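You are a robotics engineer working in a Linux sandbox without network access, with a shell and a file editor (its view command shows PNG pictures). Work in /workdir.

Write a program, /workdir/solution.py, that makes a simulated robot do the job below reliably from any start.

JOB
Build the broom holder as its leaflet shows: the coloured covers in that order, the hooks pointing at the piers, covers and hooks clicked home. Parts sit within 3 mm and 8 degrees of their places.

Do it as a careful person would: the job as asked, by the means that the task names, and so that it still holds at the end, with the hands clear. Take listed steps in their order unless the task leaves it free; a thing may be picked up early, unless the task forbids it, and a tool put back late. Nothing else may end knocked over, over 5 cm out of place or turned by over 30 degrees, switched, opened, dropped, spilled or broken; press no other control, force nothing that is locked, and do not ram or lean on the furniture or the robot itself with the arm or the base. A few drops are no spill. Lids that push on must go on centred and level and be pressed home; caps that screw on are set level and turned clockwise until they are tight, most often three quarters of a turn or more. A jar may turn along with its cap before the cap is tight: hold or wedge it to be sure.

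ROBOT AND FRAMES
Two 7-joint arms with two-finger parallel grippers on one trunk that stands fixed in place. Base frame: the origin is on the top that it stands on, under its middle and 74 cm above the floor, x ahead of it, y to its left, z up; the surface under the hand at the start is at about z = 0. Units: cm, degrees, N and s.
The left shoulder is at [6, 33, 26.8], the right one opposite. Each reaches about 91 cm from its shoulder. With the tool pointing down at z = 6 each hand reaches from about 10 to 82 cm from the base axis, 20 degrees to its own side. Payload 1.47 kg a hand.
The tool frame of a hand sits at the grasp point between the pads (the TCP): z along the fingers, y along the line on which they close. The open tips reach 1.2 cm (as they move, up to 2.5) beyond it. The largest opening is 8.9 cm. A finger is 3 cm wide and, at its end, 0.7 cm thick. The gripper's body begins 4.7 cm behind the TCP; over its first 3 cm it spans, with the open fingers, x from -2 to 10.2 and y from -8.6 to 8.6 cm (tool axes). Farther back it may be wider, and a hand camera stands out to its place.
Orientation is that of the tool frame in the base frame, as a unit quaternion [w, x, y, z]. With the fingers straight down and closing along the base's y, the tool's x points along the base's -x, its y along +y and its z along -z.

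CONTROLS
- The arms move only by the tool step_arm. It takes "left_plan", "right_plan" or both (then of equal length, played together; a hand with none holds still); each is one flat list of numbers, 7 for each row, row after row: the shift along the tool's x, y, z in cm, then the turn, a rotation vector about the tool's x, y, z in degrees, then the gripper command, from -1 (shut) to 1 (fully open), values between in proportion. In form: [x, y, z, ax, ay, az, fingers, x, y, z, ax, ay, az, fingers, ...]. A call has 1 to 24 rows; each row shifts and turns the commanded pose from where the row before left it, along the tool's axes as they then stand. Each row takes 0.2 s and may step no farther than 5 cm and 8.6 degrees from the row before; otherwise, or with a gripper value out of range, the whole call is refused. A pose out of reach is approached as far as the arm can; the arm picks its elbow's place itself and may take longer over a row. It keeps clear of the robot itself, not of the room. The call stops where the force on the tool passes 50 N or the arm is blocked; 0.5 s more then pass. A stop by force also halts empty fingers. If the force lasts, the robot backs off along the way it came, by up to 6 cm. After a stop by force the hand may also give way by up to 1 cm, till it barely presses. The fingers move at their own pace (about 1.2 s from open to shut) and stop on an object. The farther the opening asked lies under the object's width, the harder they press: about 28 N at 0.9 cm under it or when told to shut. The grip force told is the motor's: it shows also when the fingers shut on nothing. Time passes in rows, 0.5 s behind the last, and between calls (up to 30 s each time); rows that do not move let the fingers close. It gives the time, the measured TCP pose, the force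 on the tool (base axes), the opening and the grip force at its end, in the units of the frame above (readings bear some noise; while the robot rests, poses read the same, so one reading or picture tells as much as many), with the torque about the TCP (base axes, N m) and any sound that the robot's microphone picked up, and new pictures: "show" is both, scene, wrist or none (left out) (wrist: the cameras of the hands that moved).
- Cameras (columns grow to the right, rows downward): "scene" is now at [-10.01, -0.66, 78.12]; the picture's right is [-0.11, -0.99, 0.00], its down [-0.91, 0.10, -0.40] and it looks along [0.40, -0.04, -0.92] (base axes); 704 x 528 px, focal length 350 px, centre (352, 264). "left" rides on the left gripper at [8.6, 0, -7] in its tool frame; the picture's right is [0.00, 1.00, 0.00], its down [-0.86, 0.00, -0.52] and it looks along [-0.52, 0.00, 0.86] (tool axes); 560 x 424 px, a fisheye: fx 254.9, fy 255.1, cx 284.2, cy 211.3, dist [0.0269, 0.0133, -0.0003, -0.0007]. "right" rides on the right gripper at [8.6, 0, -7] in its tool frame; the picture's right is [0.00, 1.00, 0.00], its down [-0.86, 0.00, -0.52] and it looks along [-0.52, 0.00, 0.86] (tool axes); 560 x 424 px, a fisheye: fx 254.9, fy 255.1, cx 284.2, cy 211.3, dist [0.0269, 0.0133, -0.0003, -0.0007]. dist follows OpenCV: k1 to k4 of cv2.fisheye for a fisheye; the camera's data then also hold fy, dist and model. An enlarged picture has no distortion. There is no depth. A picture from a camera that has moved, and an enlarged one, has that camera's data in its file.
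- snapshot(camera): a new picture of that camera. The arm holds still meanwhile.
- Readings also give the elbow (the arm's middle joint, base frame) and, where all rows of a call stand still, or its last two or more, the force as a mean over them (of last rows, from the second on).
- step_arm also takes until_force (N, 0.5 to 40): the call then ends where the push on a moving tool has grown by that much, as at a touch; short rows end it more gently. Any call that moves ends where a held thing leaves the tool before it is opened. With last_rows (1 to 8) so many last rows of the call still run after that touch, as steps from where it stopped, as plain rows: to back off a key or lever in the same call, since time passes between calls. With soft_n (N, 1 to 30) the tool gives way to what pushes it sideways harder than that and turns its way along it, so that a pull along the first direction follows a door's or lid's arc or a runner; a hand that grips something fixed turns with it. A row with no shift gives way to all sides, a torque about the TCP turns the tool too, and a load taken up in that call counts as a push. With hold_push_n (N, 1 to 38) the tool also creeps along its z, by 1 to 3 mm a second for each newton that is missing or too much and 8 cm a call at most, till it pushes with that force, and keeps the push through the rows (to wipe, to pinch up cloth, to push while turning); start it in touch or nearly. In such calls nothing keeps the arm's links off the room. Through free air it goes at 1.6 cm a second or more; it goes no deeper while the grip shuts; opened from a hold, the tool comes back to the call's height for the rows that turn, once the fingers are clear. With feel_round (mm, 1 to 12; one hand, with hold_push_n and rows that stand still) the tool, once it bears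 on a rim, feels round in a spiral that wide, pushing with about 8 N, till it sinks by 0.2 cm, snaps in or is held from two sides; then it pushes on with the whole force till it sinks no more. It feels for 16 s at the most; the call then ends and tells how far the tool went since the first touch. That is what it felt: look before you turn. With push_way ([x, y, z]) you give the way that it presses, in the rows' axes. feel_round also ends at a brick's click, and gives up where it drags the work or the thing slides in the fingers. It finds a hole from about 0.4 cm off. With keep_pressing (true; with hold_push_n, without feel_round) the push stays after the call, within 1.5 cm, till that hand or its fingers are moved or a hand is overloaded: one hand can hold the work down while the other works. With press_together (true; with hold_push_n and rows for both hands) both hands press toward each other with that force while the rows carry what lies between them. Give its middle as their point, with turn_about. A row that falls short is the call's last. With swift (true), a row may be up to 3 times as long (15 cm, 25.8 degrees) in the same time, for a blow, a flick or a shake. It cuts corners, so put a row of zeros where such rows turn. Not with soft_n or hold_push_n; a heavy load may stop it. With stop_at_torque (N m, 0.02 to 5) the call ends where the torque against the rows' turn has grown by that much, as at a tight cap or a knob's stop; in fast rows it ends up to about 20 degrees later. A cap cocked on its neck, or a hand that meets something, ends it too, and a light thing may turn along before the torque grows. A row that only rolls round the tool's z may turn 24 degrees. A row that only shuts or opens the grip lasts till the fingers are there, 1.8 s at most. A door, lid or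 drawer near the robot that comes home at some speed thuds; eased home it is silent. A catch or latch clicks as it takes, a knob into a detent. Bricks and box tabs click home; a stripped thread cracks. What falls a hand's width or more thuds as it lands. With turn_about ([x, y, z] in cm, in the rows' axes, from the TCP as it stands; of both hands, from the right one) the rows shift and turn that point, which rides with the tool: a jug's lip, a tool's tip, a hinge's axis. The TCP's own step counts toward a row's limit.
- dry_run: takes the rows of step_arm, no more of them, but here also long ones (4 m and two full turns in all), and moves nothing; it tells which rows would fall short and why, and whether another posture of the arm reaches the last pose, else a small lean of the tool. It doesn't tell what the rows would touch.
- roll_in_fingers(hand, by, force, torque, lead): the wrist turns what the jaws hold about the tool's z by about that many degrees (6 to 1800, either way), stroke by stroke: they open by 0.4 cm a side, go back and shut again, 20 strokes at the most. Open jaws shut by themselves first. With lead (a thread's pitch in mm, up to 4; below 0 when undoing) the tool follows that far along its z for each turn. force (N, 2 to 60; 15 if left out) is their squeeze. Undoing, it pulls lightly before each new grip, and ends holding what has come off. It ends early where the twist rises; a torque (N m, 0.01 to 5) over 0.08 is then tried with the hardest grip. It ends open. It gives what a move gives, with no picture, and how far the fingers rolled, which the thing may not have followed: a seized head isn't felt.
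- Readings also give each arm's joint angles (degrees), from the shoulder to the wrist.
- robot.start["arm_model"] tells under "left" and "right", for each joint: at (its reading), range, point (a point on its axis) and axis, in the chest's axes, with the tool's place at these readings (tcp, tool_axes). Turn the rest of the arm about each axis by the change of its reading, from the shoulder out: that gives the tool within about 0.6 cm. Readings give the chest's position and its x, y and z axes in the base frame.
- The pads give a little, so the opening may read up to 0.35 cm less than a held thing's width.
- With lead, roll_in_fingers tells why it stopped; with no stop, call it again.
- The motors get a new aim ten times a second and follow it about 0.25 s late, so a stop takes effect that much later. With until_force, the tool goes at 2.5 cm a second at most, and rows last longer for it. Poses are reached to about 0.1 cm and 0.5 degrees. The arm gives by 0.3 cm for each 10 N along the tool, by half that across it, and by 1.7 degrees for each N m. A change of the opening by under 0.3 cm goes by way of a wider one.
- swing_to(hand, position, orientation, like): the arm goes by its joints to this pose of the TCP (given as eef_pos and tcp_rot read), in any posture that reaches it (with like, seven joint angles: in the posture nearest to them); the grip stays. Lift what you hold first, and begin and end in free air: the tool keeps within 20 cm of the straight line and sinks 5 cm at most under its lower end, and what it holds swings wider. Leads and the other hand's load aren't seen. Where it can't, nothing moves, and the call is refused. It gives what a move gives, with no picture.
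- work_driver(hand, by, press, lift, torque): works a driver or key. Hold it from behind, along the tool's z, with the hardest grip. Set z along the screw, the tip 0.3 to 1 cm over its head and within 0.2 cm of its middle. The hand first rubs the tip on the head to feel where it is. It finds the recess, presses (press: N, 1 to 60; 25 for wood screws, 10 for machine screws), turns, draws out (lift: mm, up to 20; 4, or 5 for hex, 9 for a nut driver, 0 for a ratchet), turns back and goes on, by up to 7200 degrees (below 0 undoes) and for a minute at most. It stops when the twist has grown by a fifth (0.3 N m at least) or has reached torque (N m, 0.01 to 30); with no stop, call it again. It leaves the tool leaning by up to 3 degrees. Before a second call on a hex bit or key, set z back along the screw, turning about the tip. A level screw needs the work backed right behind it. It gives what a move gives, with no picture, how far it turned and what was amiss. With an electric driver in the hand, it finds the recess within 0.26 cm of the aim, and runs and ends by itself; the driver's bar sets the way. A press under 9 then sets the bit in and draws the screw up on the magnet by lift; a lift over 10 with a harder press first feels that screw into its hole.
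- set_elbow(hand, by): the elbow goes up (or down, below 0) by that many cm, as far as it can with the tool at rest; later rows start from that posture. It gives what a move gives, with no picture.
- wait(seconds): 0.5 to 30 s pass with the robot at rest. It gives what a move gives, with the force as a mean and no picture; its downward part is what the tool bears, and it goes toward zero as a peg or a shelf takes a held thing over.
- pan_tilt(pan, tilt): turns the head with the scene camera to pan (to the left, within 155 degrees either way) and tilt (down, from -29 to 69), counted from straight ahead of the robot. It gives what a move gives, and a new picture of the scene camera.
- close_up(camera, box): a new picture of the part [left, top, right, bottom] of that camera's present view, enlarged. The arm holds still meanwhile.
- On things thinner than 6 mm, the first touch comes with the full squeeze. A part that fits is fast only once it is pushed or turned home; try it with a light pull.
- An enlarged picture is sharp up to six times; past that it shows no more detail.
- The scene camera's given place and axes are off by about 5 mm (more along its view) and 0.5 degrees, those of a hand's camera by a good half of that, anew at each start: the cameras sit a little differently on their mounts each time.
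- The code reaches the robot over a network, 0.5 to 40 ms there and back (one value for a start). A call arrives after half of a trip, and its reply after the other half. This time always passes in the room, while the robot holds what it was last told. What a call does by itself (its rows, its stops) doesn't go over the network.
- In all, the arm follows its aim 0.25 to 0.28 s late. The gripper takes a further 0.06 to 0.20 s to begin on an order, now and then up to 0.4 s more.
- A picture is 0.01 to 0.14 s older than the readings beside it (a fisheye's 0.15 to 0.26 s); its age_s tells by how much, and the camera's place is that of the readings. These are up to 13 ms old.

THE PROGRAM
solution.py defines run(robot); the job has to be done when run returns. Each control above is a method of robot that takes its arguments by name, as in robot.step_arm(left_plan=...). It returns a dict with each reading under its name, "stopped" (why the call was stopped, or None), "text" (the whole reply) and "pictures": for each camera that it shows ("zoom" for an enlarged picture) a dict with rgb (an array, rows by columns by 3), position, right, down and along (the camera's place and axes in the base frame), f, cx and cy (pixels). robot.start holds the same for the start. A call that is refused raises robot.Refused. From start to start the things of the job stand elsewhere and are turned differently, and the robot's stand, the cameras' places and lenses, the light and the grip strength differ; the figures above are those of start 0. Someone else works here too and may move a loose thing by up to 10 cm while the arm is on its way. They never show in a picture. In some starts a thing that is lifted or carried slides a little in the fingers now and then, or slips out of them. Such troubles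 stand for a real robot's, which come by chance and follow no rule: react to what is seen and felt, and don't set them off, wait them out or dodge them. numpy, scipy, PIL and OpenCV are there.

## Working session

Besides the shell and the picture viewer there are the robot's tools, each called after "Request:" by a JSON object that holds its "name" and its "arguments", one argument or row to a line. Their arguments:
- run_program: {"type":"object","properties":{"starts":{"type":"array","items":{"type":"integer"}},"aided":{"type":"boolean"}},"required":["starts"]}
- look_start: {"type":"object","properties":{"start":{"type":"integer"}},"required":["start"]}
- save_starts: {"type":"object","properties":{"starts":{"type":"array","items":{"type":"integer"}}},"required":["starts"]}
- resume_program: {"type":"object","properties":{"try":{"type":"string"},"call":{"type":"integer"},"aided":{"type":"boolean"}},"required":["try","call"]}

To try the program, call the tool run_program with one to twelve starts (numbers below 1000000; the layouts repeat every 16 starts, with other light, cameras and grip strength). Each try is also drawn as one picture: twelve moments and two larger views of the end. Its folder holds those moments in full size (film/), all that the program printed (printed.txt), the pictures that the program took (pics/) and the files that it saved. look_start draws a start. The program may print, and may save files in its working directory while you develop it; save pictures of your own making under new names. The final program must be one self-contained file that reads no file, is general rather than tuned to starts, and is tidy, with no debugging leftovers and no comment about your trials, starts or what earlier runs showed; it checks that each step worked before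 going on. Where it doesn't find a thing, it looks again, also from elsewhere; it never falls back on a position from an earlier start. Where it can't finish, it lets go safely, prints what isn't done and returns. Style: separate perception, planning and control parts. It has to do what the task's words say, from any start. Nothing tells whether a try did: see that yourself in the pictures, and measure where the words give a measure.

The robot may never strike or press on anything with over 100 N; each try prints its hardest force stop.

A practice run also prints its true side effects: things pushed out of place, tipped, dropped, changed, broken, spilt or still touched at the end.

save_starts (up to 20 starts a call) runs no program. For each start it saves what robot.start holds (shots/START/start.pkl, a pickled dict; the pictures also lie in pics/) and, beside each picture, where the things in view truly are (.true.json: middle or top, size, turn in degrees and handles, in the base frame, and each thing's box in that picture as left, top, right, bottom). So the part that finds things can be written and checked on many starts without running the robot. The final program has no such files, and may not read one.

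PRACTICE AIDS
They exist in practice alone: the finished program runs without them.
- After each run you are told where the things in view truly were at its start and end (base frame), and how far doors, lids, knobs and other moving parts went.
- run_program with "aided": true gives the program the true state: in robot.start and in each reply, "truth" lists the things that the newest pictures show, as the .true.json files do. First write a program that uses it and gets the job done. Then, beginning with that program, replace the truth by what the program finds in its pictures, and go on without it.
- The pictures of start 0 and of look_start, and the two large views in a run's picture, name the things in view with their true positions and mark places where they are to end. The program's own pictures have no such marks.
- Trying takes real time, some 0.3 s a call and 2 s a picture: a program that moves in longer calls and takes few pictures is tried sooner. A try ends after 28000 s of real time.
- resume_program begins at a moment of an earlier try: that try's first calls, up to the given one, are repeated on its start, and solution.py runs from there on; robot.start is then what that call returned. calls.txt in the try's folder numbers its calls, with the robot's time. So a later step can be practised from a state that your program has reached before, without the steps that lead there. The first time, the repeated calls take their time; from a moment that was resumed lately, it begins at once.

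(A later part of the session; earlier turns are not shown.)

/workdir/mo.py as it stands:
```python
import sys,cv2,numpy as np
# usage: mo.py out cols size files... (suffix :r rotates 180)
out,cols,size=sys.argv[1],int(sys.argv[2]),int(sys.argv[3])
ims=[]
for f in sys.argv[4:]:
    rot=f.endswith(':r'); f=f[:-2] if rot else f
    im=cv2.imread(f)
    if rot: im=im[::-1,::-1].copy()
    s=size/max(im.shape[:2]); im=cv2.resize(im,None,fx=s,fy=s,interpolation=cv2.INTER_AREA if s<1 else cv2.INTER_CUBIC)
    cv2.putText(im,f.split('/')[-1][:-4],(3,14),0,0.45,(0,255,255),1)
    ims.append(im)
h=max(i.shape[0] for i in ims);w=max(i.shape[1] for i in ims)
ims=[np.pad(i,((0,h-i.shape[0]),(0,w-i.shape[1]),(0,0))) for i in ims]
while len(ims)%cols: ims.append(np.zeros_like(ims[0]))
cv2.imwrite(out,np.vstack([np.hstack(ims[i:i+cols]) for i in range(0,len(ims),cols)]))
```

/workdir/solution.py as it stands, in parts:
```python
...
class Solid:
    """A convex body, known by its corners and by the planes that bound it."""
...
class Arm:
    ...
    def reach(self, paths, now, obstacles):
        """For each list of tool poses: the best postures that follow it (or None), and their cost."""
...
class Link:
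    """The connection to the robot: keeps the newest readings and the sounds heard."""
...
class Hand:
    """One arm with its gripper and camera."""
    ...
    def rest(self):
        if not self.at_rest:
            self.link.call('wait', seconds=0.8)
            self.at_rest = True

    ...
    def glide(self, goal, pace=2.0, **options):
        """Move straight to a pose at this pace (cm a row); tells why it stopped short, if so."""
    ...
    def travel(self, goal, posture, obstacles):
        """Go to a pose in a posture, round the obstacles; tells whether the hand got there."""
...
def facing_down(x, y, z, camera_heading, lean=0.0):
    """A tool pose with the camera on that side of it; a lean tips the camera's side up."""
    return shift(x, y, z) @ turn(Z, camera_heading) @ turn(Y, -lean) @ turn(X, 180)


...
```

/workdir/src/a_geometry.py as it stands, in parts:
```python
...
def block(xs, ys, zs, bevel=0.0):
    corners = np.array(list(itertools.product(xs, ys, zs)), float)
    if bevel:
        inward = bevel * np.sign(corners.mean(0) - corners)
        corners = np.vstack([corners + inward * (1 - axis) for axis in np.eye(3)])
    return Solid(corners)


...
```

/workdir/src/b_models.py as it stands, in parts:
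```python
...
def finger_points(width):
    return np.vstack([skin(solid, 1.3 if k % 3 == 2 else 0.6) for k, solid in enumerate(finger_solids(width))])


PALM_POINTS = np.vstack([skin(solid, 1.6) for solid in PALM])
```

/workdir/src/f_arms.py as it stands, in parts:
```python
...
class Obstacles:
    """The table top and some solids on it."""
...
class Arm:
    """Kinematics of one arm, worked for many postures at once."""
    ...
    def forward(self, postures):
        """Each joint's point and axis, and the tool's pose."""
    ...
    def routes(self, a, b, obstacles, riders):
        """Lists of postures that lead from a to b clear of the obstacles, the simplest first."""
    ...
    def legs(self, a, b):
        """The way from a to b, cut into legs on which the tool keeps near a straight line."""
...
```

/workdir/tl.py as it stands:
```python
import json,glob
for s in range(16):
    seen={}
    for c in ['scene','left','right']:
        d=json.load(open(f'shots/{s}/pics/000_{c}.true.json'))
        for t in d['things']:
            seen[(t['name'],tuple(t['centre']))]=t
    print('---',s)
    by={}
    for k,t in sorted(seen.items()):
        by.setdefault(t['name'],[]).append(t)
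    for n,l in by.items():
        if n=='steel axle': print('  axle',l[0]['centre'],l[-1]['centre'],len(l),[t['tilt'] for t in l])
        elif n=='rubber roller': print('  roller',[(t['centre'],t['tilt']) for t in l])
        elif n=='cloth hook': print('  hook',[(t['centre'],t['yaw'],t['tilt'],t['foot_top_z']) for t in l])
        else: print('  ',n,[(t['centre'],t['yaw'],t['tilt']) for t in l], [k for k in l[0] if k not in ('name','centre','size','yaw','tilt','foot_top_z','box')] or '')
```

```bash
cd /workdir && python3 tl.py; cat runs/007_start3/printed.txt; cat runs/007_start3/calls.txt | head -60; ls runs/007_start0/pics runs/007_start0
```

```text
--- 0
   blue cover [([27.4, -29.3, 1.0], -90.0, 0)] 
  hook [([14.6, -28.6, 2.7], 1.0, 0, [0.4, 4.9]), ([15.6, -37.0, 2.1], 0.0, 84, [1.0, 3.1]), ([15.7, -44.7, 2.7], 75.0, 0, [0.4, 4.9])]
   green cover [([35.5, -42.0, 1.0], 140.0, 0)] 
   holder rail [([27.2, -5.2, 3.5], -91.0, 0)] 
   red cover [([44.7, -40.3, 0.6], -168.0, 0)] 
  roller [([4.3, 13.4, 1.4], 0), ([37.4, -11.3, 1.4], 0), ([38.1, 6.4, 1.4], 0), ([45.0, 25.4, 1.4], 0)]
  axle [18.3, 21.9, 2.9] [18.3, 35.1, 2.9] 4 [0, 0, 0, 0]
   yellow cover [([37.3, -32.3, 1.0], -90.0, 0)] 
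--- 1
   blue cover [([41.9, -30.5, 1.0], -94.0, 0)] 
  hook [([16.2, -27.4, 2.3], 17.0, 0, [0.0, 4.5]), ([29.3, -18.4, 2.3], -87.0, 0, [0.0, 4.5]), ([29.4, -33.7, 2.8], -94.0, 0, [0.5, 5.0])]
   green cover [([41.2, -38.9, 1.0], -94.0, 0)] 
   holder rail [([37.5, 1.7, 3.5], -89.0, 0)] 
   red cover [([49.3, -39.5, 1.0], -98.0, 0)] 
  roller [([17.3, 15.3, 1.4], 0), ([21.0, 36.4, 1.4], 0), ([48.7, 3.9, 1.4], 0), ([50.9, 27.2, 1.8], 0)]
  axle [29.9, 28.2, 2.9] [30.3, 41.4, 2.9] 4 [0, 0, 0, 0]
   yellow cover [([48.9, -31.0, 1.0], -94.0, 0)] 
--- 2
   blue cover [([40.3, -47.3, 1.0], -90.0, 0)] 
  hook [([17.8, -52.8, 2.3], -10.0, 0, [0.0, 4.5]), ([23.2, -39.1, 2.3], -59.0, 0, [0.0, 4.5]), ([29.3, -59.4, 2.7], -126.0, 0, [0.4, 4.9])]
   green cover [([40.3, -55.7, 1.0], -90.0, 0)] 
   holder rail [([36.8, -18.7, 3.5], -88.0, 0)] 
   red cover [([46.3, -57.7, 1.0], -62.0, 0)] 
  roller [([11.3, 9.3, 1.4], 0), ([14.6, 22.2, 1.4], 0), ([47.5, -4.6, 1.4], 0), ([49.8, -12.1, 1.4], 0)]
  axle [28.3, 6.9, 2.9] [28.3, 20.1, 2.9] 4 [0, 0, 0, 0]
   yellow cover [([47.3, -47.3, 1.0], -90.0, 0)] 
--- 3
   blue cover [([40.4, -27.3, 1.0], -91.0, 0)] 
  hook [([16.3, -28.1, 2.3], -63.0, 0, [0.0, 4.5]), ([25.7, -37.8, 1.2], 98.0, 94, [0.2, 2.1]), ([28.6, -19.6, 2.3], -143.0, 0, [0.0, 4.5])]
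   green cover [([40.3, -35.7, 1.0], -90.0, 0)] 
   holder rail [([27.7, 6.1, 3.5], 143.0, 0)] 
   red cover [([46.3, -44.6, 0.6], 125.0, 0)] 
  roller [([27.1, 45.6, 1.4], 0), ([36.9, 41.4, 1.8], 0), ([40.1, 48.2, 1.4], 0), ([41.8, 34.9, 1.8], 0)]
  axle [28.3, 26.9, 2.9] [28.3, 40.1, 2.9] 4 [0, 0, 0, 0]
   yellow cover [([47.0, -24.5, 1.0], 170.0, 0)] 
--- 4
   blue cover [([28.1, -26.7, 1.0], 33.0, 0)] 
  hook [([10.6, -22.9, 2.3], -153.0, 0, [0.0, 4.5]), ([16.3, -23.7, 1.5], -123.0, 74, [0.1, 2.9]), ([19.5, -40.1, 2.7], -79.0, 0, [0.4, 4.9])]
   green cover [([30.3, -35.7, 1.0], -90.0, 0)] 
   holder rail [([27.0, -0.1, 3.5], -89.0, 0)] 
   red cover [([37.3, -35.7, 1.0], -90.0, 0)] 
  roller [([17.5, 18.6, 1.4], 0), ([36.9, 1.4, 1.4], 0), ([36.9, 51.0, 1.4], 0), ([39.2, 28.4, 1.8], 0)]
  axle [18.3, 26.9, 2.9] [18.3, 40.1, 2.9] 4 [0, 0, 0, 0]
   yellow cover [([37.3, -27.3, 1.0], -90.0, 0)] 
--- 5
   blue cover [([38.4, -40.3, 1.0], -108.0, 0)] 
  hook [([17.6, -46.0, 0.8], -145.0, 94, [-0.2, 1.7]), ([25.9, -50.4, 2.7], 93.0, 0, [0.4, 4.9]), ([26.1, -29.2, 2.3], 153.0, 0, [0.0, 4.5])]
   green cover [([39.9, -46.9, 1.0], -91.0, 0)] 
   holder rail [([37.8, -9.0, 3.5], -90.0, 0)] 
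   red cover [([45.8, -49.7, 1.0], 78.0, 0)] 
  roller [([21.1, 28.9, 1.4], 0), ([24.3, 8.0, 1.4], 0), ([41.7, 31.0, 1.8], 0), ([46.8, 3.8, 1.4], 0)]
  axle [27.2, 16.5, 2.9] [27.3, 29.7, 2.9] 4 [0, 0, 0, 0]
   yellow cover [([53.7, -37.2, 0.6], -89.0, 0)] 
--- 6
   blue cover [([39.7, -34.3, 1.0], 84.0, 0)] 
  hook [([24.2, -36.8, 1.4], 104.0, 69, [-0.6, 3.3]), ([25.4, -45.7, 2.7], 104.0, 0, [0.4, 4.9]), ([28.1, -41.5, 2.8], -89.0, 0, [0.5, 5.0])]
   green cover [([40.4, -45.4, 1.0], -89.0, 0)] 
   holder rail [([34.8, -9.1, 3.5], 126.0, 0)] 
   red cover [([56.7, -48.1, 0.6], -71.0, 0)] 
  roller [([14.6, 23.2, 1.4], 0), ([16.7, 13.7, 1.4], 0), ([36.2, 29.8, 1.8], 0), ([43.0, 31.5, 1.8], 0)]
  axle [28.3, 16.9, 2.9] [28.3, 30.1, 2.9] 4 [0, 0, 0, 0]
   yellow cover [([58.5, -35.6, 0.6], -143.0, 0)] 
--- 7
   blue cover [([40.3, -41.2, 1.0], 83.0, 0)] 
  hook [([11.0, -42.7, 0.8], -103.0, 94, [-0.2, 1.7]), ([16.8, -43.4, 2.3], 78.0, 0, [0.0, 4.5]), ([28.4, -29.3, 1.0], -149.0, 98, [-0.4, 2.5])]
   green cover [([41.1, -49.2, 1.0], -91.0, 0)] 
   holder rail [([37.8, -9.0, 3.5], -90.0, 0)] 
   red cover [([49.0, -49.0, 1.0], 114.0, 0)] 
  roller [([14.7, 16.4, 1.4], 0), ([22.1, -14.3, 1.4], 0), ([48.3, 7.2, 1.4], 0), ([48.7, 25.1, 1.8], 0)]
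  axle [27.7, 31.1, 2.9] [29.0, 17.9, 2.9] 4 [0, 0, 0, 0]
   yellow cover [([48.3, -41.0, 1.0], -91.0, 0)] 
--- 8
   blue cover [([40.3, -27.3, 1.0], -90.0, 0)] 
  hook [([21.7, -26.6, 2.3], -157.0, 0, [0.0, 4.5]), ([27.7, -46.5, 1.0], 3.0, 98, [-0.4, 2.5]), ([28.2, -31.5, 2.8], -90.0, 0, [0.5, 5.0])]
   green cover [([42.6, -37.5, 1.0], -9.0, 0)] 
   holder rail [([38.4, 0.3, 3.5], -91.0, 0)] 
   red cover [([54.4, -34.0, 0.6], -179.0, 0)] 
  roller [([19.7, 17.0, 1.4], 0), ([39.1, 29.4, 1.8], 0), ([49.9, 17.6, 1.4], 0), ([50.4, 7.2, 1.4], 0)]
  axle [27.3, 27.9, 2.9] [27.6, 41.1, 2.9] 4 [0, 0, 0, 0]
   yellow cover [([47.7, -24.9, 1.0], 106.0, 0)] 
--- 9
   blue cover [([32.5, -23.5, 1.0], -145.0, 0)] 
  hook [([15.7, -26.8, 0.7], 47.0, 75, [-1.0, 2.4]), ([20.6, -20.0, 2.7], -124.0, 0, [0.4, 4.9]), ([24.5, -39.8, 2.3], 64.0, 0, [0.0, 4.5])]
   green cover [([35.3, -30.7, 1.0], -90.0, 0)] 
   holder rail [([33.9, 6.3, 3.5], -81.0, 0)] 
   red cover [([42.3, -30.7, 1.0], -90.0, 0)] 
  roller [([5.8, 22.8, 1.4], 0), ([20.9, 14.6, 1.4], 0), ([22.1, 23.3, 1.4], 0), ([37.3, 45.6, 1.8], 0)]
  axle [23.1, 33.7, 2.9] [23.4, 46.9, 2.9] 4 [0, 0, 0, 0]
   yellow cover [([43.4, -19.2, 1.0], 12.0, 0)] 
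--- 10
   blue cover [([40.3, -27.3, 1.0], -90.0, 0)] 
  hook [([17.9, -21.9, 2.3], 74.0, 0, [0.0, 4.5]), ([19.3, -27.4, 2.3], -105.0, 0, [0.0, 4.5]), ([31.1, -14.6, 2.3], -168.0, 0, [0.0, 4.5])]
   green cover [([40.3, -35.7, 1.0], -90.0, 0)] 
   holder rail [([32.2, 0.1, 3.5], 19.0, 0)] 
   red cover [([46.8, -34.2, 1.0], 48.0, 0)] 
  roller [([17.2, 28.8, 1.4], 0), ([22.9, 16.1, 1.4], 0), ([47.6, 17.9, 1.4], 0), ([50.4, 28.4, 1.8], 0)]
  axle [30.3, 28.4, 2.9] [30.4, 41.6, 2.9] 4 [0, 0, 0, 0]
   yellow cover [([47.1, -14.8, 0.6], -167.0, 0)] 
--- 11
   blue cover [([32.4, -29.1, 1.0], -1.0, 0)] 
  hook [([15.0, -32.2, 0.7], 19.0, 75, [-1.0, 2.4]), ([20.2, -40.6, 2.7], -68.0, 0, [0.4, 4.9]), ([21.5, -20.6, 2.3], -18.0, 0, [0.0, 4.5])]
   green cover [([35.3, -40.7, 1.0], -90.0, 0)] 
   holder rail [([32.8, -4.0, 3.5], -90.0, 0)] 
   red cover [([43.1, -40.9, 1.0], 86.0, 0)] 
  roller [([14.3, 12.4, 1.4], 0), ([25.7, 40.9, 1.4], 0), ([32.7, 34.9, 1.8], 0), ([43.5, -4.2, 1.4], 0)]
  axle [23.3, 21.9, 2.9] [23.3, 35.1, 2.9] 4 [0, 0, 0, 0]
   yellow cover [([39.4, -32.3, 1.0], 111.0, 0)] 
--- 12
   blue cover [([40.3, -27.3, 1.0], -90.0, 0)] 
  hook [([14.6, -23.2, 2.3], 168.0, 0, [0.0, 4.5]), ([16.7, -32.4, 2.3], 170.0, 0, [0.0, 4.5]), ([25.8, -32.4, 2.7], -12.0, 0, [0.4, 4.9])]
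   green cover [([40.3, -35.7, 1.0], -90.0, 0)] 
   holder rail [([26.3, 1.1, 3.5], 73.0, 0)] 
   red cover [([47.3, -35.7, 1.0], -90.0, 0)] 
  roller [([37.2, 39.5, 1.8], 0), ([41.5, 19.6, 1.4], 0), ([45.4, 41.1, 1.8], 0), ([46.9, 7.6, 1.4], 0)]
  axle [26.2, 40.8, 2.9] [27.1, 27.6, 2.9] 4 [0, 0, 0, 0]
   yellow cover [([46.0, -16.9, 0.6], -64.0, 0)] 
--- 13
   blue cover [([41.5, -35.0, 1.0], -96.0, 0)] 
  hook [([12.9, -48.2, 2.3], -59.0, 0, [0.0, 4.5]), ([28.8, -41.1, 2.8], -89.0, 0, [0.5, 5.0]), ([31.1, -33.9, 2.7], -80.0, 0, [0.4, 4.9])]
   green cover [([41.0, -45.1, 1.0], -89.0, 0)] 
   holder rail [([37.8, -9.6, 3.5], -90.0, 0)] 
   red cover [([48.0, -45.0, 1.0], -89.0, 0)] 
  roller [([19.2, 32.4, 1.4], 0), ([23.1, 6.7, 1.4], 0), ([33.0, 29.3, 1.8], 0), ([46.9, -0.7, 1.4], 0)]
  axle [28.3, 16.9, 2.9] [28.3, 30.1, 2.9] 4 [0, 0, 0, 0]
   yellow cover [([47.9, -36.6, 1.0], -89.0, 0)] 
--- 14
   blue cover [([42.1, -17.5, 1.0], -23.0, 0)] 
  hook [([9.4, -14.4, 2.3], -66.0, 0, [0.0, 4.5]), ([12.3, -10.3, 2.3], 61.0, 0, [0.0, 4.5]), ([28.2, -21.5, 2.8], -90.0, 0, [0.5, 5.0])]
   green cover [([40.3, -25.7, 1.0], -90.0, 0)] 
   holder rail [([36.9, 9.9, 3.5], -87.0, 0)] 
   red cover [([47.3, -25.7, 1.0], -90.0, 0)] 
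  roller [([21.1, 23.5, 1.4], 0), ([24.8, 9.6, 1.4], 0), ([43.2, 39.2, 1.8], 0), ([46.6, 13.3, 1.4], 0)]
  axle [28.0, 37.1, 2.9] [28.4, 50.3, 2.9] 4 [0, 0, 0, 0]
   yellow cover [([47.5, -6.2, 0.6], -68.0, 0)] 
--- 15
   blue cover [([41.2, -29.6, 1.0], -93.0, 0)] 
  hook [([17.6, -26.5, 2.3], 94.0, 0, [0.0, 4.5]), ([25.6, -32.2, 2.7], 42.0, 0, [0.4, 4.9]), ([29.8, -18.7, 0.8], 50.0, 94, [-0.2, 1.7])]
   green cover [([40.8, -36.9, 1.0], 95.0, 0)] 
   holder rail [([39.4, 0.1, 3.5], -88.0, 0)] 
   red cover [([47.8, -38.4, 1.0], -93.0, 0)] 
  roller [([25.0, 19.5, 1.4], 0), ([34.6, 46.7, 1.4], 0), ([48.5, 16.9, 1.4], 0), ([57.9, 30.2, 1.4], 0)]
  axle [25.6, 28.5, 2.9] [25.8, 41.7, 2.9] 4 [0, 0, 0, 0]
   yellow cover [([49.3, -26.6, 1.0], 178.0, 0)] 
FAIL right [ 14. -72.  30.] [[-78. -16.   0. 121.   0.  74.   2.]]
FAIL left [30. -6. 28.] [[  55.   -2.    0.  111.    8.   74. -108.]]
time 60.55062985420227
1 0.8 s step_arm
2 1.9 s step_arm
3 3.5 s swing_to
4 4.8 s wait
5 4.8 s snapshot
6 8.2 s swing_to
7 9.5 s wait
8 9.5 s snapshot
9 11.1 s swing_to
10 12.4 s wait
11 12.4 s snapshot
12 16.0 s swing_to
13 17.3 s wait
14 17.3 s snapshot
15 20.9 s swing_to
16 22.2 s wait
17 22.2 s snapshot
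18 23.7 s swing_to
19 25.0 s wait
20 25.0 s snapshot
21 26.5 s swing_to
22 27.9 s swing_to
23 29.2 s wait
24 29.2 s snapshot
25 30.5 s swing_to
26 31.8 s wait
27 31.8 s snapshot
28 35.1 s swing_to
29 36.4 s wait
30 36.4 s snapshot
31 38.7 s swing_to
32 40.0 s wait
33 40.0 s snapshot
34 43.5 s swing_to
35 44.8 s wait
36 44.8 s snapshot
37 48.4 s swing_to
38 49.7 s wait
39 49.7 s snapshot
40 51.3 s swing_to
41 52.6 s wait
42 52.6 s snapshot
43 54.8 s swing_to
runs/007_start0:
calls.txt
film
film.png
pics
printed.txt
solution.py
survey.pkl

runs/007_start0/pics:
000_left.json
000_left.png
000_right.json
000_right.png
000_scene.json
000_scene.png
007_left.json
007_left.png
010_left.json
010_left.png
014_left.json
014_left.png
017_left.json
017_left.png
021_left.json
021_left.png
025_left.json
025_left.png
028_left.json
028_left.png
034_right.json
034_right.png
038_right.json
038_right.png
042_right.json
042_right.png
045_right.json
045_right.png
049_right.json
049_right.png
053_right.json
053_right.png
056_right.json
056_right.png
```

```bash
cd /workdir && python3 mo.py pics/a.png 4 480 $(ls runs/007_start0/pics/*.png | tail -14 | head -16)
```

```text
(no output)
```

View /workdir/pics/a.png

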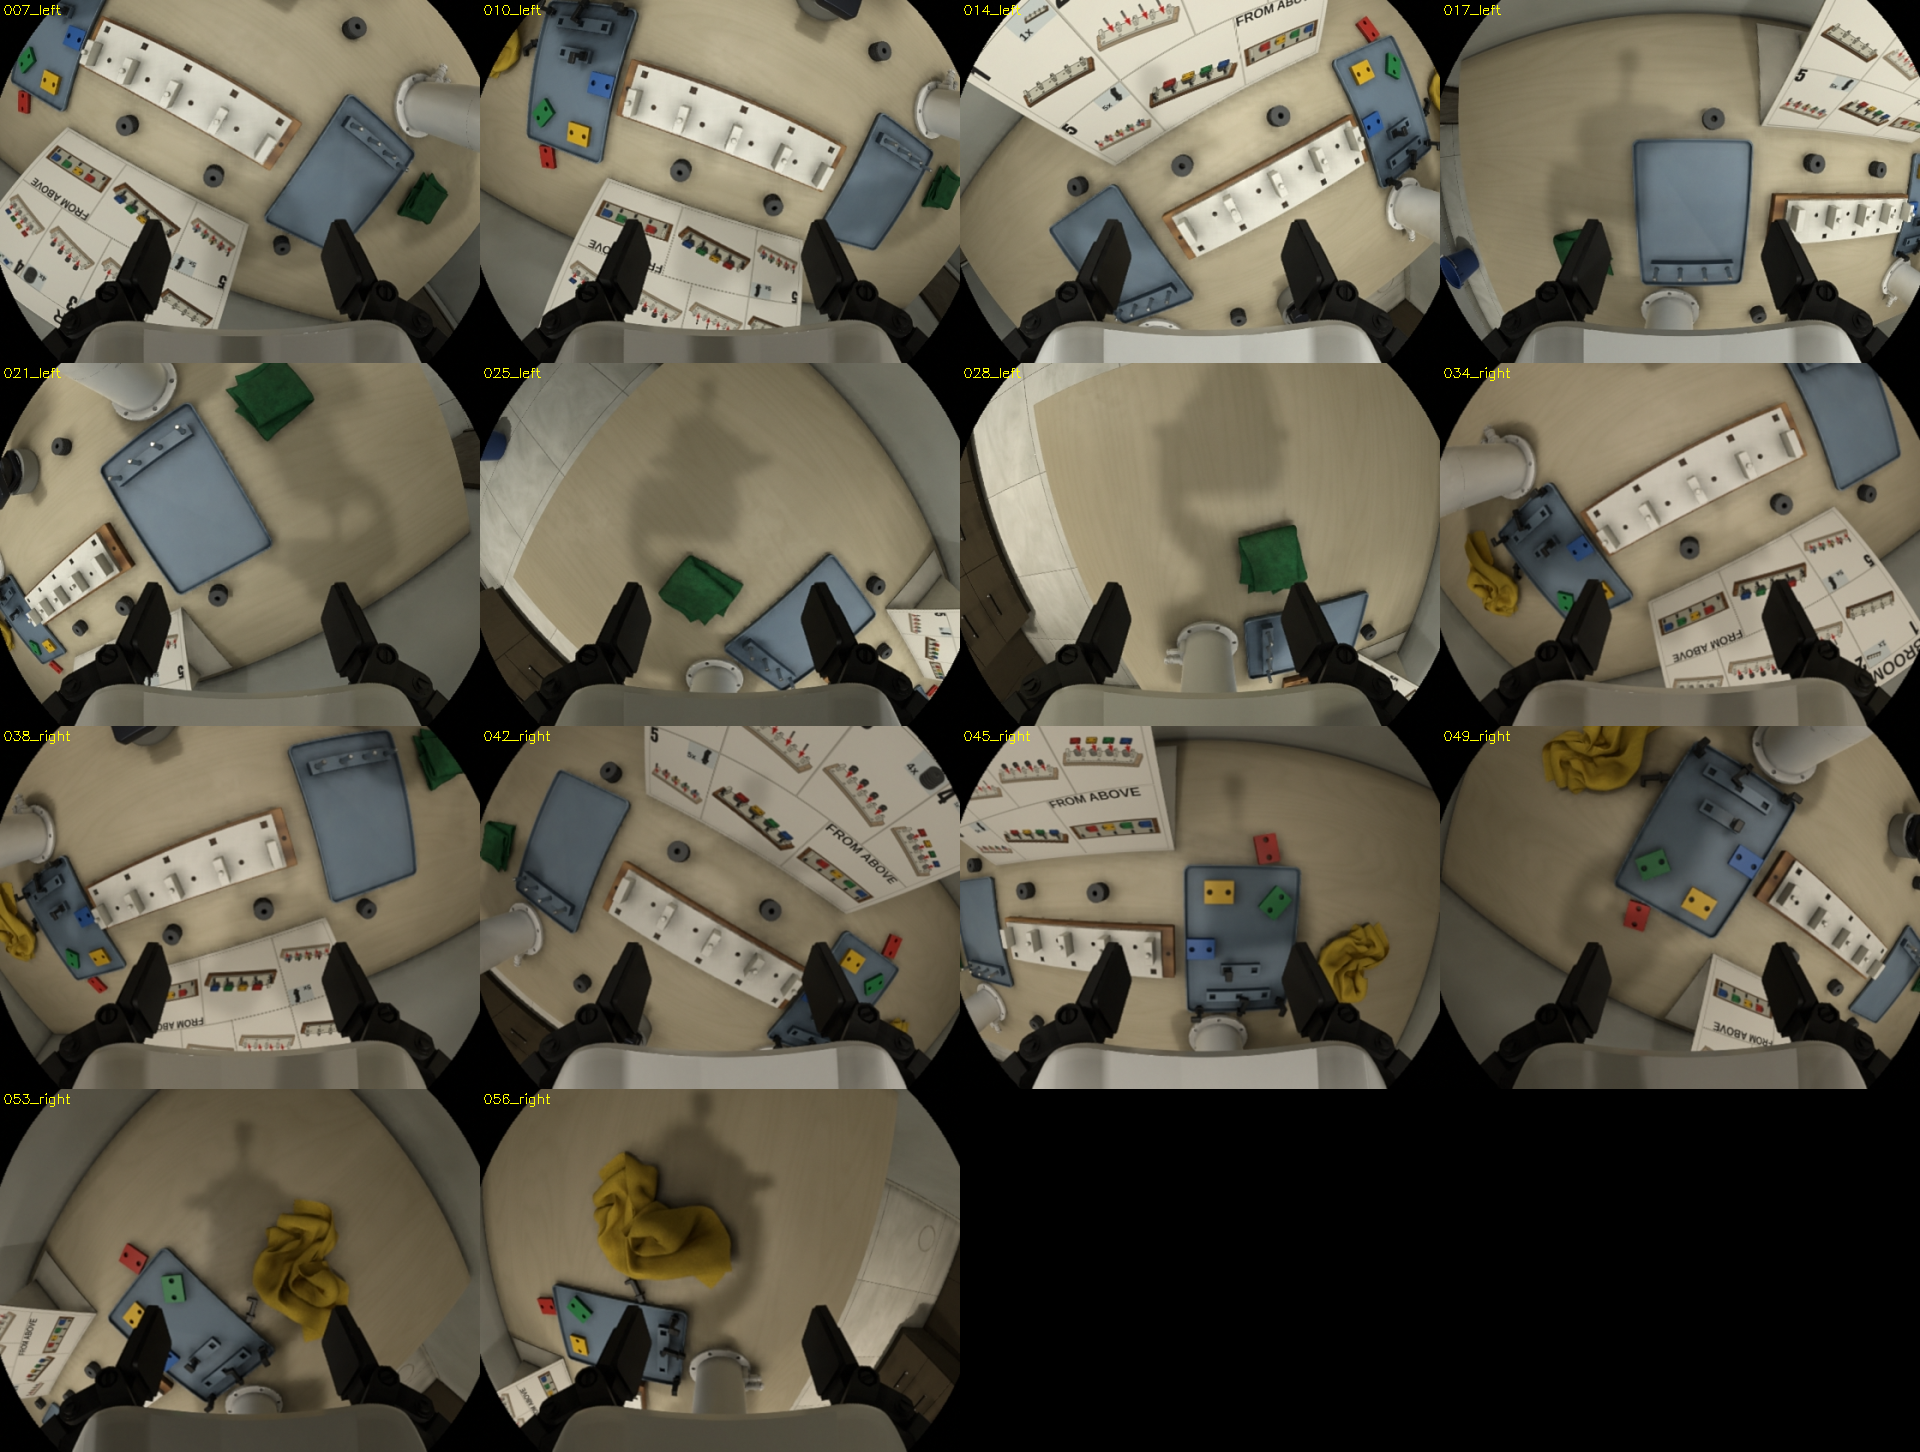

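```bash
cd /workdir && cat > dev/t8.py <<'EOF'
exec(open('/workdir/dev/lib.py').read())
for s in range(16):
    st=pickle.load(open(f'shots/{s}/start.pkl','rb'))
    print(s,st['left_eef_pos'],st['left_tcp_rot'],st['right_eef_pos'],st['right_tcp_rot'],st['right_joint angles'],st['chest position'], st['arm_model']['left']['point'][0], st['arm_model']['right']['point'][0])
print(st['arm_model']['left']['range'])
st=pickle.load(open('runs/007_start3/survey.pkl','rb'))
for v in st['views']: print(v['hand'],v['tool'][:3,3],v['q'])
EOF
python3 dev/t8.py
```

```text
0 [46.25, -1.62, 30.73] [0.0, 0.0, 1.0, 0.0] [22.03, -69.71, 35.33] [0.0, 0.0, 1.0, 0.0] [-63.7, -15.0, -2.4, 112.0, -0.6, 83.0, 114.1] [0.01, 0.01, 26.8] [6.0, 33.0, 0.0] [6.0, -33.0, 0.0]
1 [37.21, 12.22, 31.32] [0.0, 0.0, 1.0, 0.0] [43.15, -16.77, 27.63] [0.0, 0.0, 1.0, 0.0] [78.6, -21.9, -47.7, 122.9, -16.8, 72.9, -141.9] [-0.01, 0.02, 26.8] [6.0, 33.0, 0.0] [6.0, -33.0, 0.0]
2 [38.57, -6.77, 35.25] [0.0, 0.0, 1.0, 0.0] [18.66, -70.98, 26.82] [0.0, 0.0, 1.0, 0.0] [-70.2, -14.6, -1.3, 125.5, -0.3, 69.1, 108.7] [-0.02, -0.02, 26.79] [6.0, 33.0, 0.0] [6.0, -33.0, 0.0]
3 [40.22, 22.94, 27.72] [0.001, -0.001, 1.0, 0.0] [44.82, -11.51, 27.68] [0.0, 0.0, 1.0, 0.0] [38.1, -6.6, -8.7, 116.0, -1.1, 70.5, -150.2] [-0.0, -0.01, 26.8] [6.0, 33.0, 0.0] [6.0, -33.0, 0.0]
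4 [36.81, 13.34, 30.75] [0.0, 0.0, 1.0, 0.0] [35.24, -17.09, 35.14] [0.0, 0.0, 1.0, 0.0] [62.8, -31.8, -24.8, 122.7, -12.8, 86.8, -137.9] [-0.0, 0.0, 26.81] [6.0, 33.0, 0.0] [6.0, -33.0, 0.0]
5 [45.65, 7.65, 24.97] [0.0, 0.0, 1.0, 0.0] [35.51, -29.64, 34.92] [0.0, 0.0, 1.0, 0.0] [71.8, -52.3, -38.1, 126.0, -29.6, 98.3, -138.5] [-0.01, -0.0, 26.81] [6.0, 33.0, 0.0] [6.0, -33.0, 0.0]
6 [45.12, 10.31, 28.28] [0.0, 0.0, 1.0, 0.0] [47.67, -39.89, 29.84] [0.0, 0.0, 1.0, 0.0] [-60.5, -16.3, 45.1, 116.8, 11.8, 75.1, 160.4] [0.0, -0.0, 26.79] [6.0, 33.0, 0.0] [6.0, -33.0, 0.0]
7 [46.27, -0.47, 32.81] [0.0, 0.0, 1.0, 0.0] [42.01, -48.39, 25.75] [0.0, 0.0, 1.0, 0.0] [-74.3, -23.5, 44.6, 128.0, 17.3, 70.0, 141.8] [0.0, 0.01, 26.78] [6.0, 33.0, 0.0] [6.0, -33.0, 0.0]
8 [37.11, 12.51, 32.54] [0.0, 0.0, 1.0, 0.0] [56.14, -30.84, 25.09] [0.001, 0.0, 1.0, 0.0] [110.4, -42.3, -86.0, 104.1, -42.7, 82.3, -147.1] [0.0, 0.01, 26.8] [6.0, 33.0, 0.0] [6.0, -33.0, 0.0]
9 [38.86, 25.14, 34.45] [0.0, 0.0, 1.0, 0.0] [37.87, -9.97, 32.74] [0.0, 0.0, 1.0, 0.0] [49.4, -17.1, -11.6, 117.7, -3.4, 79.1, -141.0] [-0.01, -0.01, 26.8] [6.0, 33.0, 0.0] [6.0, -33.0, 0.0]
10 [44.0, 14.29, 27.73] [0.0, 0.0, 1.0, 0.0] [40.04, -23.2, 31.41] [0.0, 0.0, 1.0, 0.0] [75.2, -37.5, -43.7, 125.0, -25.0, 84.5, -139.5] [-0.0, 0.02, 26.82] [6.0, 33.0, 0.0] [6.0, -33.0, 0.0]
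11 [38.49, 7.22, 28.6] [0.0, 0.0, 1.0, 0.0] [37.41, -27.23, 35.72] [0.0, 0.0, 1.0, 0.0] [73.3, -45.6, -39.3, 122.1, -27.1, 95.6, -139.4] [-0.0, 0.02, 26.81] [6.0, 33.0, 0.0] [6.0, -33.0, 0.0]
12 [43.36, 16.22, 27.76] [0.0, 0.0, 1.0, 0.0] [37.09, -12.54, 31.64] [0.0, 0.0, 1.0, 0.0] [62.6, -23.1, -24.0, 122.9, -9.4, 78.6, -137.8] [-0.01, 0.01, 26.81] [6.0, 33.0, 0.0] [6.0, -33.0, 0.0]
13 [46.25, 2.03, 34.09] [0.0, 0.0, 1.0, 0.0] [36.01, -29.09, 34.69] [0.0, 0.0, 1.0, 0.0] [72.1, -51.1, -38.7, 125.9, -29.3, 97.1, -138.6] [0.0, 0.01, 26.8] [6.0, 33.0, 0.0] [6.0, -33.0, 0.0]
14 [40.19, 22.96, 32.53] [0.0, 0.0, 1.0, 0.0] [42.25, -18.86, 28.05] [0.0, 0.0, 1.0, 0.0] [77.8, -27.2, -47.3, 125.0, -20.3, 75.1, -140.7] [0.0, 0.0, 26.81] [6.0, 33.0, 0.0] [6.0, -33.0, 0.0]
15 [37.3, 11.93, 35.3] [0.0, 0.0, 1.0, 0.0] [33.79, -19.78, 34.37] [0.0, 0.0, 1.0, 0.0] [60.9, -37.6, -24.4, 127.4, -14.6, 87.7, -138.3] [0.0, 0.01, 26.8] [6.0, 33.0, 0.0] [6.0, -33.0, 0.0]
[[-175.0, 175.0], [-116.0, 118.0], [-175.0, 175.0], [-3.0, 181.0], [-175.0, 175.0], [-95.0, 178.0], [-175.0, 175.0]]
left [29.98  7.95 28.  ] {'left': array([  41.2,  -23.7,    0. ,  131.3,    8. ,   75. , -111. ]), 'right': array([  39.7,  -17.8,   -5. ,  124.7,   -1.6,   73. , -144.7])}
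left [34.96  3.98 26.98] {'left': array([ 45.4, -26.8,   2. , 141.9,  -7. ,  46.1,  21.2]), 'right': array([  39.7,  -17.8,   -5. ,  124.7,   -1.6,   73. , -144.7])}
left [36.04 30.   26.97] {'left': array([  7.8, -53.6,  -0.5, 157.7,  -3.4,  56. ,   8.7]), 'right': array([  39.7,  -17.8,   -5. ,  124.7,   -1.6,   73. , -144.7])}
left [35.97 35.98 26.98] {'left': array([ -1.8, -23.8,   1.7, 131.7,  -6.9,  84.8, 150.8]), 'right': array([  39.7,  -17.8,   -5. ,  124.7,   -1.6,   73. , -144.7])}
left [29.94 53.97 27.01] {'left': array([-39.3, -49.2,  -1. , 155.7,  -2.7,  53.7,   6.2]), 'right': array([  39.7,  -17.8,   -5. ,  124.7,   -1.6,   73. , -144.7])}
left [10.01 60.03 23.98] {'left': array([-80.7, -50.9,  -1. , 157.5,  -0.5,  63.5,  -1.3]), 'right': array([  39.7,  -17.8,   -5. ,  124.7,   -1.6,   73. , -144.7])}
right [30.   -8.03 28.04] {'left': array([-78.1, -15.8,  -0.2, 121.4,  -0.2,  74.1,   1.6]), 'right': array([  41.3,  -23.8,    0. ,  131.3,    7.7,   75. , -110.8])}
right [30.02  6.05 27.98] {'left': array([-78.1, -15.6,  -0.3, 121.1,   0. ,  74.6,   1.5]), 'right': array([  47.1,   -2.2,    7.5,  110.7,    8.2,   73.8, -108. ])}
right [35.01 -3.98 27.03] {'left': array([-78.1, -15.6,  -0.3, 121.1,   0. ,  74.6,   1.5]), 'right': array([ 45.8, -26.8,   1.6, 141.9,  -7.5,  46. ,  21.7])}
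right [ 36.05 -29.95  26.96] {'left': array([-78.1, -15.6,  -0.3, 121.1,   0. ,  74.6,   1.5]), 'right': array([  7.6, -53.5,  -0.2, 157.7,  -3.2,  56.1,   8.7])}
right [ 36.06 -35.94  27.03] {'left': array([-78.1, -15.6,  -0.3, 121.1,   0. ,  74.6,   1.5]), 'right': array([ -2.1, -23.5,   1.9, 131.4,  -6.6,  85. , 150.9])}
right [ 30.07 -53.96  27.06] {'left': array([-78.1, -15.6,  -0.3, 121.1,   0. ,  74.6,   1.5]), 'right': array([-39.3, -48.9,  -0.6, 155.4,  -2.7,  53.7,   6.5])}
right [ 10.07 -59.92  24.  ] {'left': array([-78.1, -15.6,  -0.3, 121.1,   0. ,  74.6,   1.5]), 'right': array([-80.5, -51.5,  -0.9, 157.8,  -0.6,  63.6,  -0.9])}
```

```bash
cd /workdir && cat > dev/t8.py <<'EOF'
exec(open('/workdir/dev/lib.py').read())
st=pickle.load(open(f'shots/3/start.pkl','rb'))
L,R=Arm(st,'left'),Arm(st,'right')
obst=Obstacles(L.column+R.column+[block((-20,50),(-100,100),(0,9)),block((50,80),(-60,60),(0,31))])
a=np.array([  39.7,  -17.8,   -5. ,  124.7,   -1.6,   73. , -144.7]); b=np.array([-78.,-16,0,121,0,74,2])
rid=np.vstack([finger_points(8.9),PALM_POINTS])
for r in itertools.islice(R.routes(a,b,obst,rid),3):
    way=[leg for p,q in zip([a]+r,r) for leg in R.legs(p,q)]
    print(np.array(way)); print(R.forward(np.array(way))[2][:,:3,3])
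EOF
python3 dev/t8.py; cat runs/007_start0/calls.txt | head -8
```

```text
[[  39.744  -17.982   -4.908  119.962   -1.551   77.92  -144.707]
 [   0.     -25.       0.     125.       0.      80.     -71.35 ]
 [ -78.     -16.       0.     121.       0.      74.       2.   ]]
[[ 38.115 -11.364  32.045]
 [ 41.06  -32.994  32.58 ]
 [ 14.363 -72.214  30.492]]
[[  39.744  -17.982   -4.908  119.962   -1.551   77.92  -144.707]
 [   0.     -25.       0.     125.       0.      80.     -71.35 ]
 [ -77.999  -15.981   -0.     116.085   -0.      78.896    2.   ]
 [ -78.     -16.       0.     121.       0.      74.       2.   ]]
[[ 38.115 -11.364  32.045]
 [ 41.06  -32.994  32.58 ]
 [ 14.363 -72.214  33.492]
 [ 14.363 -72.214  30.492]]
[[  39.744  -17.982   -4.908  119.962   -1.551   77.92  -144.707]
 [   0.     -25.       0.     125.       0.      80.     -71.35 ]
 [ -77.999  -15.981   -0.     116.085   -0.      78.896    2.   ]
 [ -78.     -16.       0.     121.       0.      74.       2.   ]]
[[ 38.115 -11.364  32.045]
 [ 41.06  -32.994  32.58 ]
 [ 14.363 -72.214  33.492]
 [ 14.363 -72.214  30.492]]
1 1.2 s step_arm
2 1.9 s step_arm
3 4.9 s swing_to
4 6.3 s swing_to
5 7.6 s wait
6 7.6 s snapshot
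7 8.8 s swing_to
8 10.1 s wait
```

```bash
cd /workdir && cat > dev/survey_run.py <<'EOF'
import pickle,time
def run(robot):
    t0=time.time(); print('wall',time.strftime('%H:%M:%S'))
    link=Link(robot); hands=[Hand(link,n) for n in ('left','right')]
    call=link.call
    def logged(control,**kw):
        try: return call(control,**kw)
        except robot.Refused as e:
            print('REFUSED',control,np.round(kw.get('position',0),1),str(e)[:300]); raise
    link.call=logged
    log=[]
    obst=Obstacles(hands[0].arm.column+hands[1].arm.column+[block((-20,50),(-100,100),(0,9)),Solid([[x,y,z] for x,z in ((44,0),(56,31),(80,31),(80,0)) for y in (-60,60)])])
    def go(h,T):
        (q,),c=h.arm.reach([[T]],h.posture,obst)
        ok=q is not None and h.travel(T,q[0],obst)
        if not ok: print('FAIL',h.name,T[:3,3],None if q is None else q.round(0))
        return ok
    for h in hands:
        T=h.tool; T[0,3]=min(T[0,3],38); T[2,3]=max(T[2,3],29); h.glide(T,4)
    park=lambda h: go(h,facing_down(14,h.side*72,30,h.side*80))
    park(hands[1])
    for h in hands:
        s=h.side
        for x,y,z,hd,lean in ((22,3,33,200,13),(42,8,35,-15,25),(42,32,33,0,13),(22,24,32,-140,13),(22,47,32,140,13),(38,52,33,60,13)):
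            T=facing_down(0,0,0,s*hd,lean); T[:3,3]=np.array([x,s*y,z])-(T@h.mount)[:3,3]
            if go(h,T):
                h.rest(); pic=link.call('snapshot',camera=h.name)['pictures'][h.name]
                log.append(dict(pic=pic,hand=h.name,tool=h.tool,mount=h.mount.copy(),width=h.width,q={k.name:k.posture for k in hands}))
        if s>0: park(h)
    pickle.dump(dict(views=log,start={k:v for k,v in robot.start.items() if k!='pictures'}),open('survey.pkl','wb'))
    print('time',time.time()-t0)
EOF
cat src/*.py dev/survey_run.py > solution.py
```

```text
(no output)
```

Request:
{"name": "run_program", "arguments": {
  "starts": [99,97,104]
}}

```text
start 99: the program ran to its end; ended at 66 s after 42 calls; force stops 0; side effects: none; picture: runs/008_start99/film.png
truly, at the start (base frame, cm): holder rail middle [27.7, 6.1, 3.5], turned 143.0 degrees; steel axle middle [28.3, 40.1, 2.9], turned -90.0 degrees; rubber roller middle [40.2, 48.2, 1.4], turned -55.0 degrees; steel axle middle [28.3, 35.7, 2.9], turned -90.0 degrees; rubber roller middle [27.1, 45.6, 1.4], turned 127.0 degrees; steel axle middle [28.3, 31.3, 2.9], turned -90.0 degrees; rubber roller middle [41.8, 34.9, 1.8], turned -123.0 degrees; steel axle middle [28.3, 26.9, 2.9], turned -90.0 degrees; rubber roller middle [36.9, 41.4, 1.8], turned 24.0 degrees; red cover middle [46.3, -44.6, 0.6], turned 125.0 degrees; yellow cover middle [47.0, -24.5, 1.0], turned 170.0 degrees; green cover middle [40.3, -35.7, 1.0], turned -90.0 degrees; blue cover middle [40.4, -27.3, 1.0], turned -91.0 degrees; cloth hook middle [28.5, -19.6, 2.3], turned -143.0 degrees; cloth hook middle [16.3, -28.1, 2.3], turned -63.0 degrees; cloth hook middle [25.6, -37.8, 1.2], turned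 98.0 degrees
truly, at the end (base frame, cm): holder rail middle [27.7, 6.1, 3.5], turned 143.0 degrees; steel axle middle [28.3, 40.1, 2.9], turned -90.0 degrees; rubber roller middle [40.2, 48.2, 1.4], turned -55.0 degrees; steel axle middle [28.3, 35.7, 2.9], turned -90.0 degrees; rubber roller middle [27.1, 45.6, 1.4], turned 127.0 degrees; steel axle middle [28.3, 31.3, 2.9], turned -90.0 degrees; rubber roller middle [41.8, 34.9, 1.8], turned -123.0 degrees; steel axle middle [28.3, 26.9, 2.9], turned -90.0 degrees; rubber roller middle [36.9, 41.4, 1.8], turned 24.0 degrees; red cover middle [46.3, -44.6, 0.6], turned 125.0 degrees; yellow cover middle [47.0, -24.5, 1.0], turned 170.0 degrees; green cover middle [40.3, -35.7, 1.0], turned -90.0 degrees; blue cover middle [40.4, -27.3, 1.0], turned -91.0 degrees; cloth hook middle [28.5, -19.6, 2.3], turned -143.0 degrees; cloth hook middle [16.3, -28.1, 2.3], turned -63.0 degrees; cloth hook middle [25.6, -37.8, 1.2], turned 98.0 degrees
wall 18:03:05
time 89.51130318641663

start 97: the program ran to its end; ended at 67 s after 42 calls; force stops 0; side effects: none; picture: runs/008_start97/film.png
truly, at the start (base frame, cm): holder rail middle [37.5, 1.7, 3.5], turned -89.0 degrees; steel axle middle [30.3, 41.4, 2.9], turned -92.0 degrees; rubber roller middle [50.9, 27.2, 1.8], turned -162.0 degrees; steel axle middle [30.2, 37.0, 2.9], turned -92.0 degrees; rubber roller middle [17.3, 15.3, 1.4], turned -161.0 degrees; steel axle middle [30.1, 32.6, 2.9], turned -92.0 degrees; rubber roller middle [48.7, 3.9, 1.4], turned -134.0 degrees; steel axle middle [29.9, 28.2, 2.9], turned -92.0 degrees; rubber roller middle [21.0, 36.4, 1.4], turned -124.0 degrees; red cover middle [49.3, -39.5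, 1.0], turned -98.0 degrees; yellow cover middle [48.9, -31.0, 1.0], turned -94.0 degrees; green cover middle [41.2, -38.9, 1.0], turned -94.0 degrees; blue cover middle [41.9, -30.5, 1.0], turned -94.0 degrees; cloth hook middle [29.3, -18.4, 2.3], turned -87.0 degrees; cloth hook middle [29.4, -33.7, 2.8], turned -94.0 degrees; cloth hook middle [16.2, -27.4, 2.3], turned 17.0 degrees
truly, at the end (base frame, cm): holder rail middle [37.5, 1.7, 3.5], turned -89.0 degrees; steel axle middle [30.3, 41.4, 2.9], turned -92.0 degrees; rubber roller middle [50.9, 27.2, 1.8], turned -162.0 degrees; steel axle middle [30.2, 37.0, 2.9], turned -92.0 degrees; rubber roller middle [17.3, 15.3, 1.4], turned -161.0 degrees; steel axle middle [30.1, 32.6, 2.9], turned -92.0 degrees; rubber roller middle [48.7, 3.9, 1.4], turned -134.0 degrees; steel axle middle [29.9, 28.2, 2.9], turned -92.0 degrees; rubber roller middle [21.0, 36.4, 1.4], turned -124.0 degrees; red cover middle [49.3, -39.5, 1.0], turned -98.0 degrees; yellow cover middle [48.9, -31.0, 1.0], turned -94.0 degrees; green cover middle [41.2, -38.9, 1.0], turned -94.0 degrees; blue cover middle [41.9, -30.5, 1.0], turned -94.0 degrees; cloth hook middle [29.3, -18.4, 2.3], turned -87.0 degrees; cloth hook middle [29.4, -33.7, 2.8], turned -94.0 degrees; cloth hook middle [16.2, -27.4, 2.3], turned 17.0 degrees
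wall 18:03:09
time 94.05683207511902

start 104: the program ran to its end; ended at 67 s after 42 calls; force stops 0; side effects: none; picture: runs/008_start104/film.png
truly, at the start (base frame, cm): holder rail middle [38.4, 0.3, 3.5], turned -91.0 degrees; steel axle middle [27.6, 41.1, 2.9], turned -91.0 degrees; rubber roller middle [49.9, 17.6, 1.4], turned 88.0 degrees; steel axle middle [27.5, 36.7, 2.9], turned -91.0 degrees; rubber roller middle [39.1, 29.4, 1.8], turned -111.0 degrees; steel axle middle [27.4, 32.3, 2.9], turned -91.0 degrees; rubber roller middle [50.4, 7.2, 1.4], turned 135.0 degrees; steel axle middle [27.3, 27.9, 2.9], turned -91.0 degrees; rubber roller middle [19.7, 17.0, 1.4], turned 75.0 degrees; red cover middle [54.4, -34.0, 0.6], turned -179.0 degrees; yellow cover middle [47.7, -24.9, 1.0], turned 106.0 degrees; green cover middle [42.6, -37.5, 1.0], turned -9.0 degrees; blue cover middle [40.3, -27.3, 1.0], turned -90.0 degrees; cloth hook middle [21.7, -26.6, 2.3], turned -157.0 degrees; cloth hook middle [28.2, -31.5, 2.8], turned -90.0 degrees; cloth hook middle [27.7, -46.5, 1.0], turned 3.0 degrees
truly, at the end (base frame, cm): holder rail middle [38.4, 0.3, 3.5], turned -91.0 degrees; steel axle middle [27.6, 41.1, 2.9], turned -91.0 degrees; rubber roller middle [49.9, 17.6, 1.4], turned 88.0 degrees; steel axle middle [27.5, 36.7, 2.9], turned -91.0 degrees; rubber roller middle [39.1, 29.4, 1.8], turned -111.0 degrees; steel axle middle [27.4, 32.3, 2.9], turned -91.0 degrees; rubber roller middle [50.4, 7.2, 1.4], turned 135.0 degrees; steel axle middle [27.3, 27.9, 2.9], turned -91.0 degrees; rubber roller middle [19.7, 17.0, 1.4], turned 75.0 degrees; red cover middle [54.4, -34.0, 0.6], turned -179.0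 degrees; yellow cover middle [47.7, -24.9, 1.0], turned 106.0 degrees; green cover middle [42.6, -37.5, 1.0], turned -9.0 degrees; blue cover middle [40.3, -27.3, 1.0], turned -90.0 degrees; cloth hook middle [21.7, -26.6, 2.3], turned -157.0 degrees; cloth hook middle [28.2, -31.5, 2.8], turned -90.0 degrees; cloth hook middle [27.7, -46.5, 1.0], turned 3.0 degrees
wall 18:03:14
time 91.12793111801147
```

```bash
cd /workdir && python3 mo.py pics/a.png 4 480 $(ls runs/008_start99/pics/*.png | grep -v 000_)
```

```text
(no output)
```

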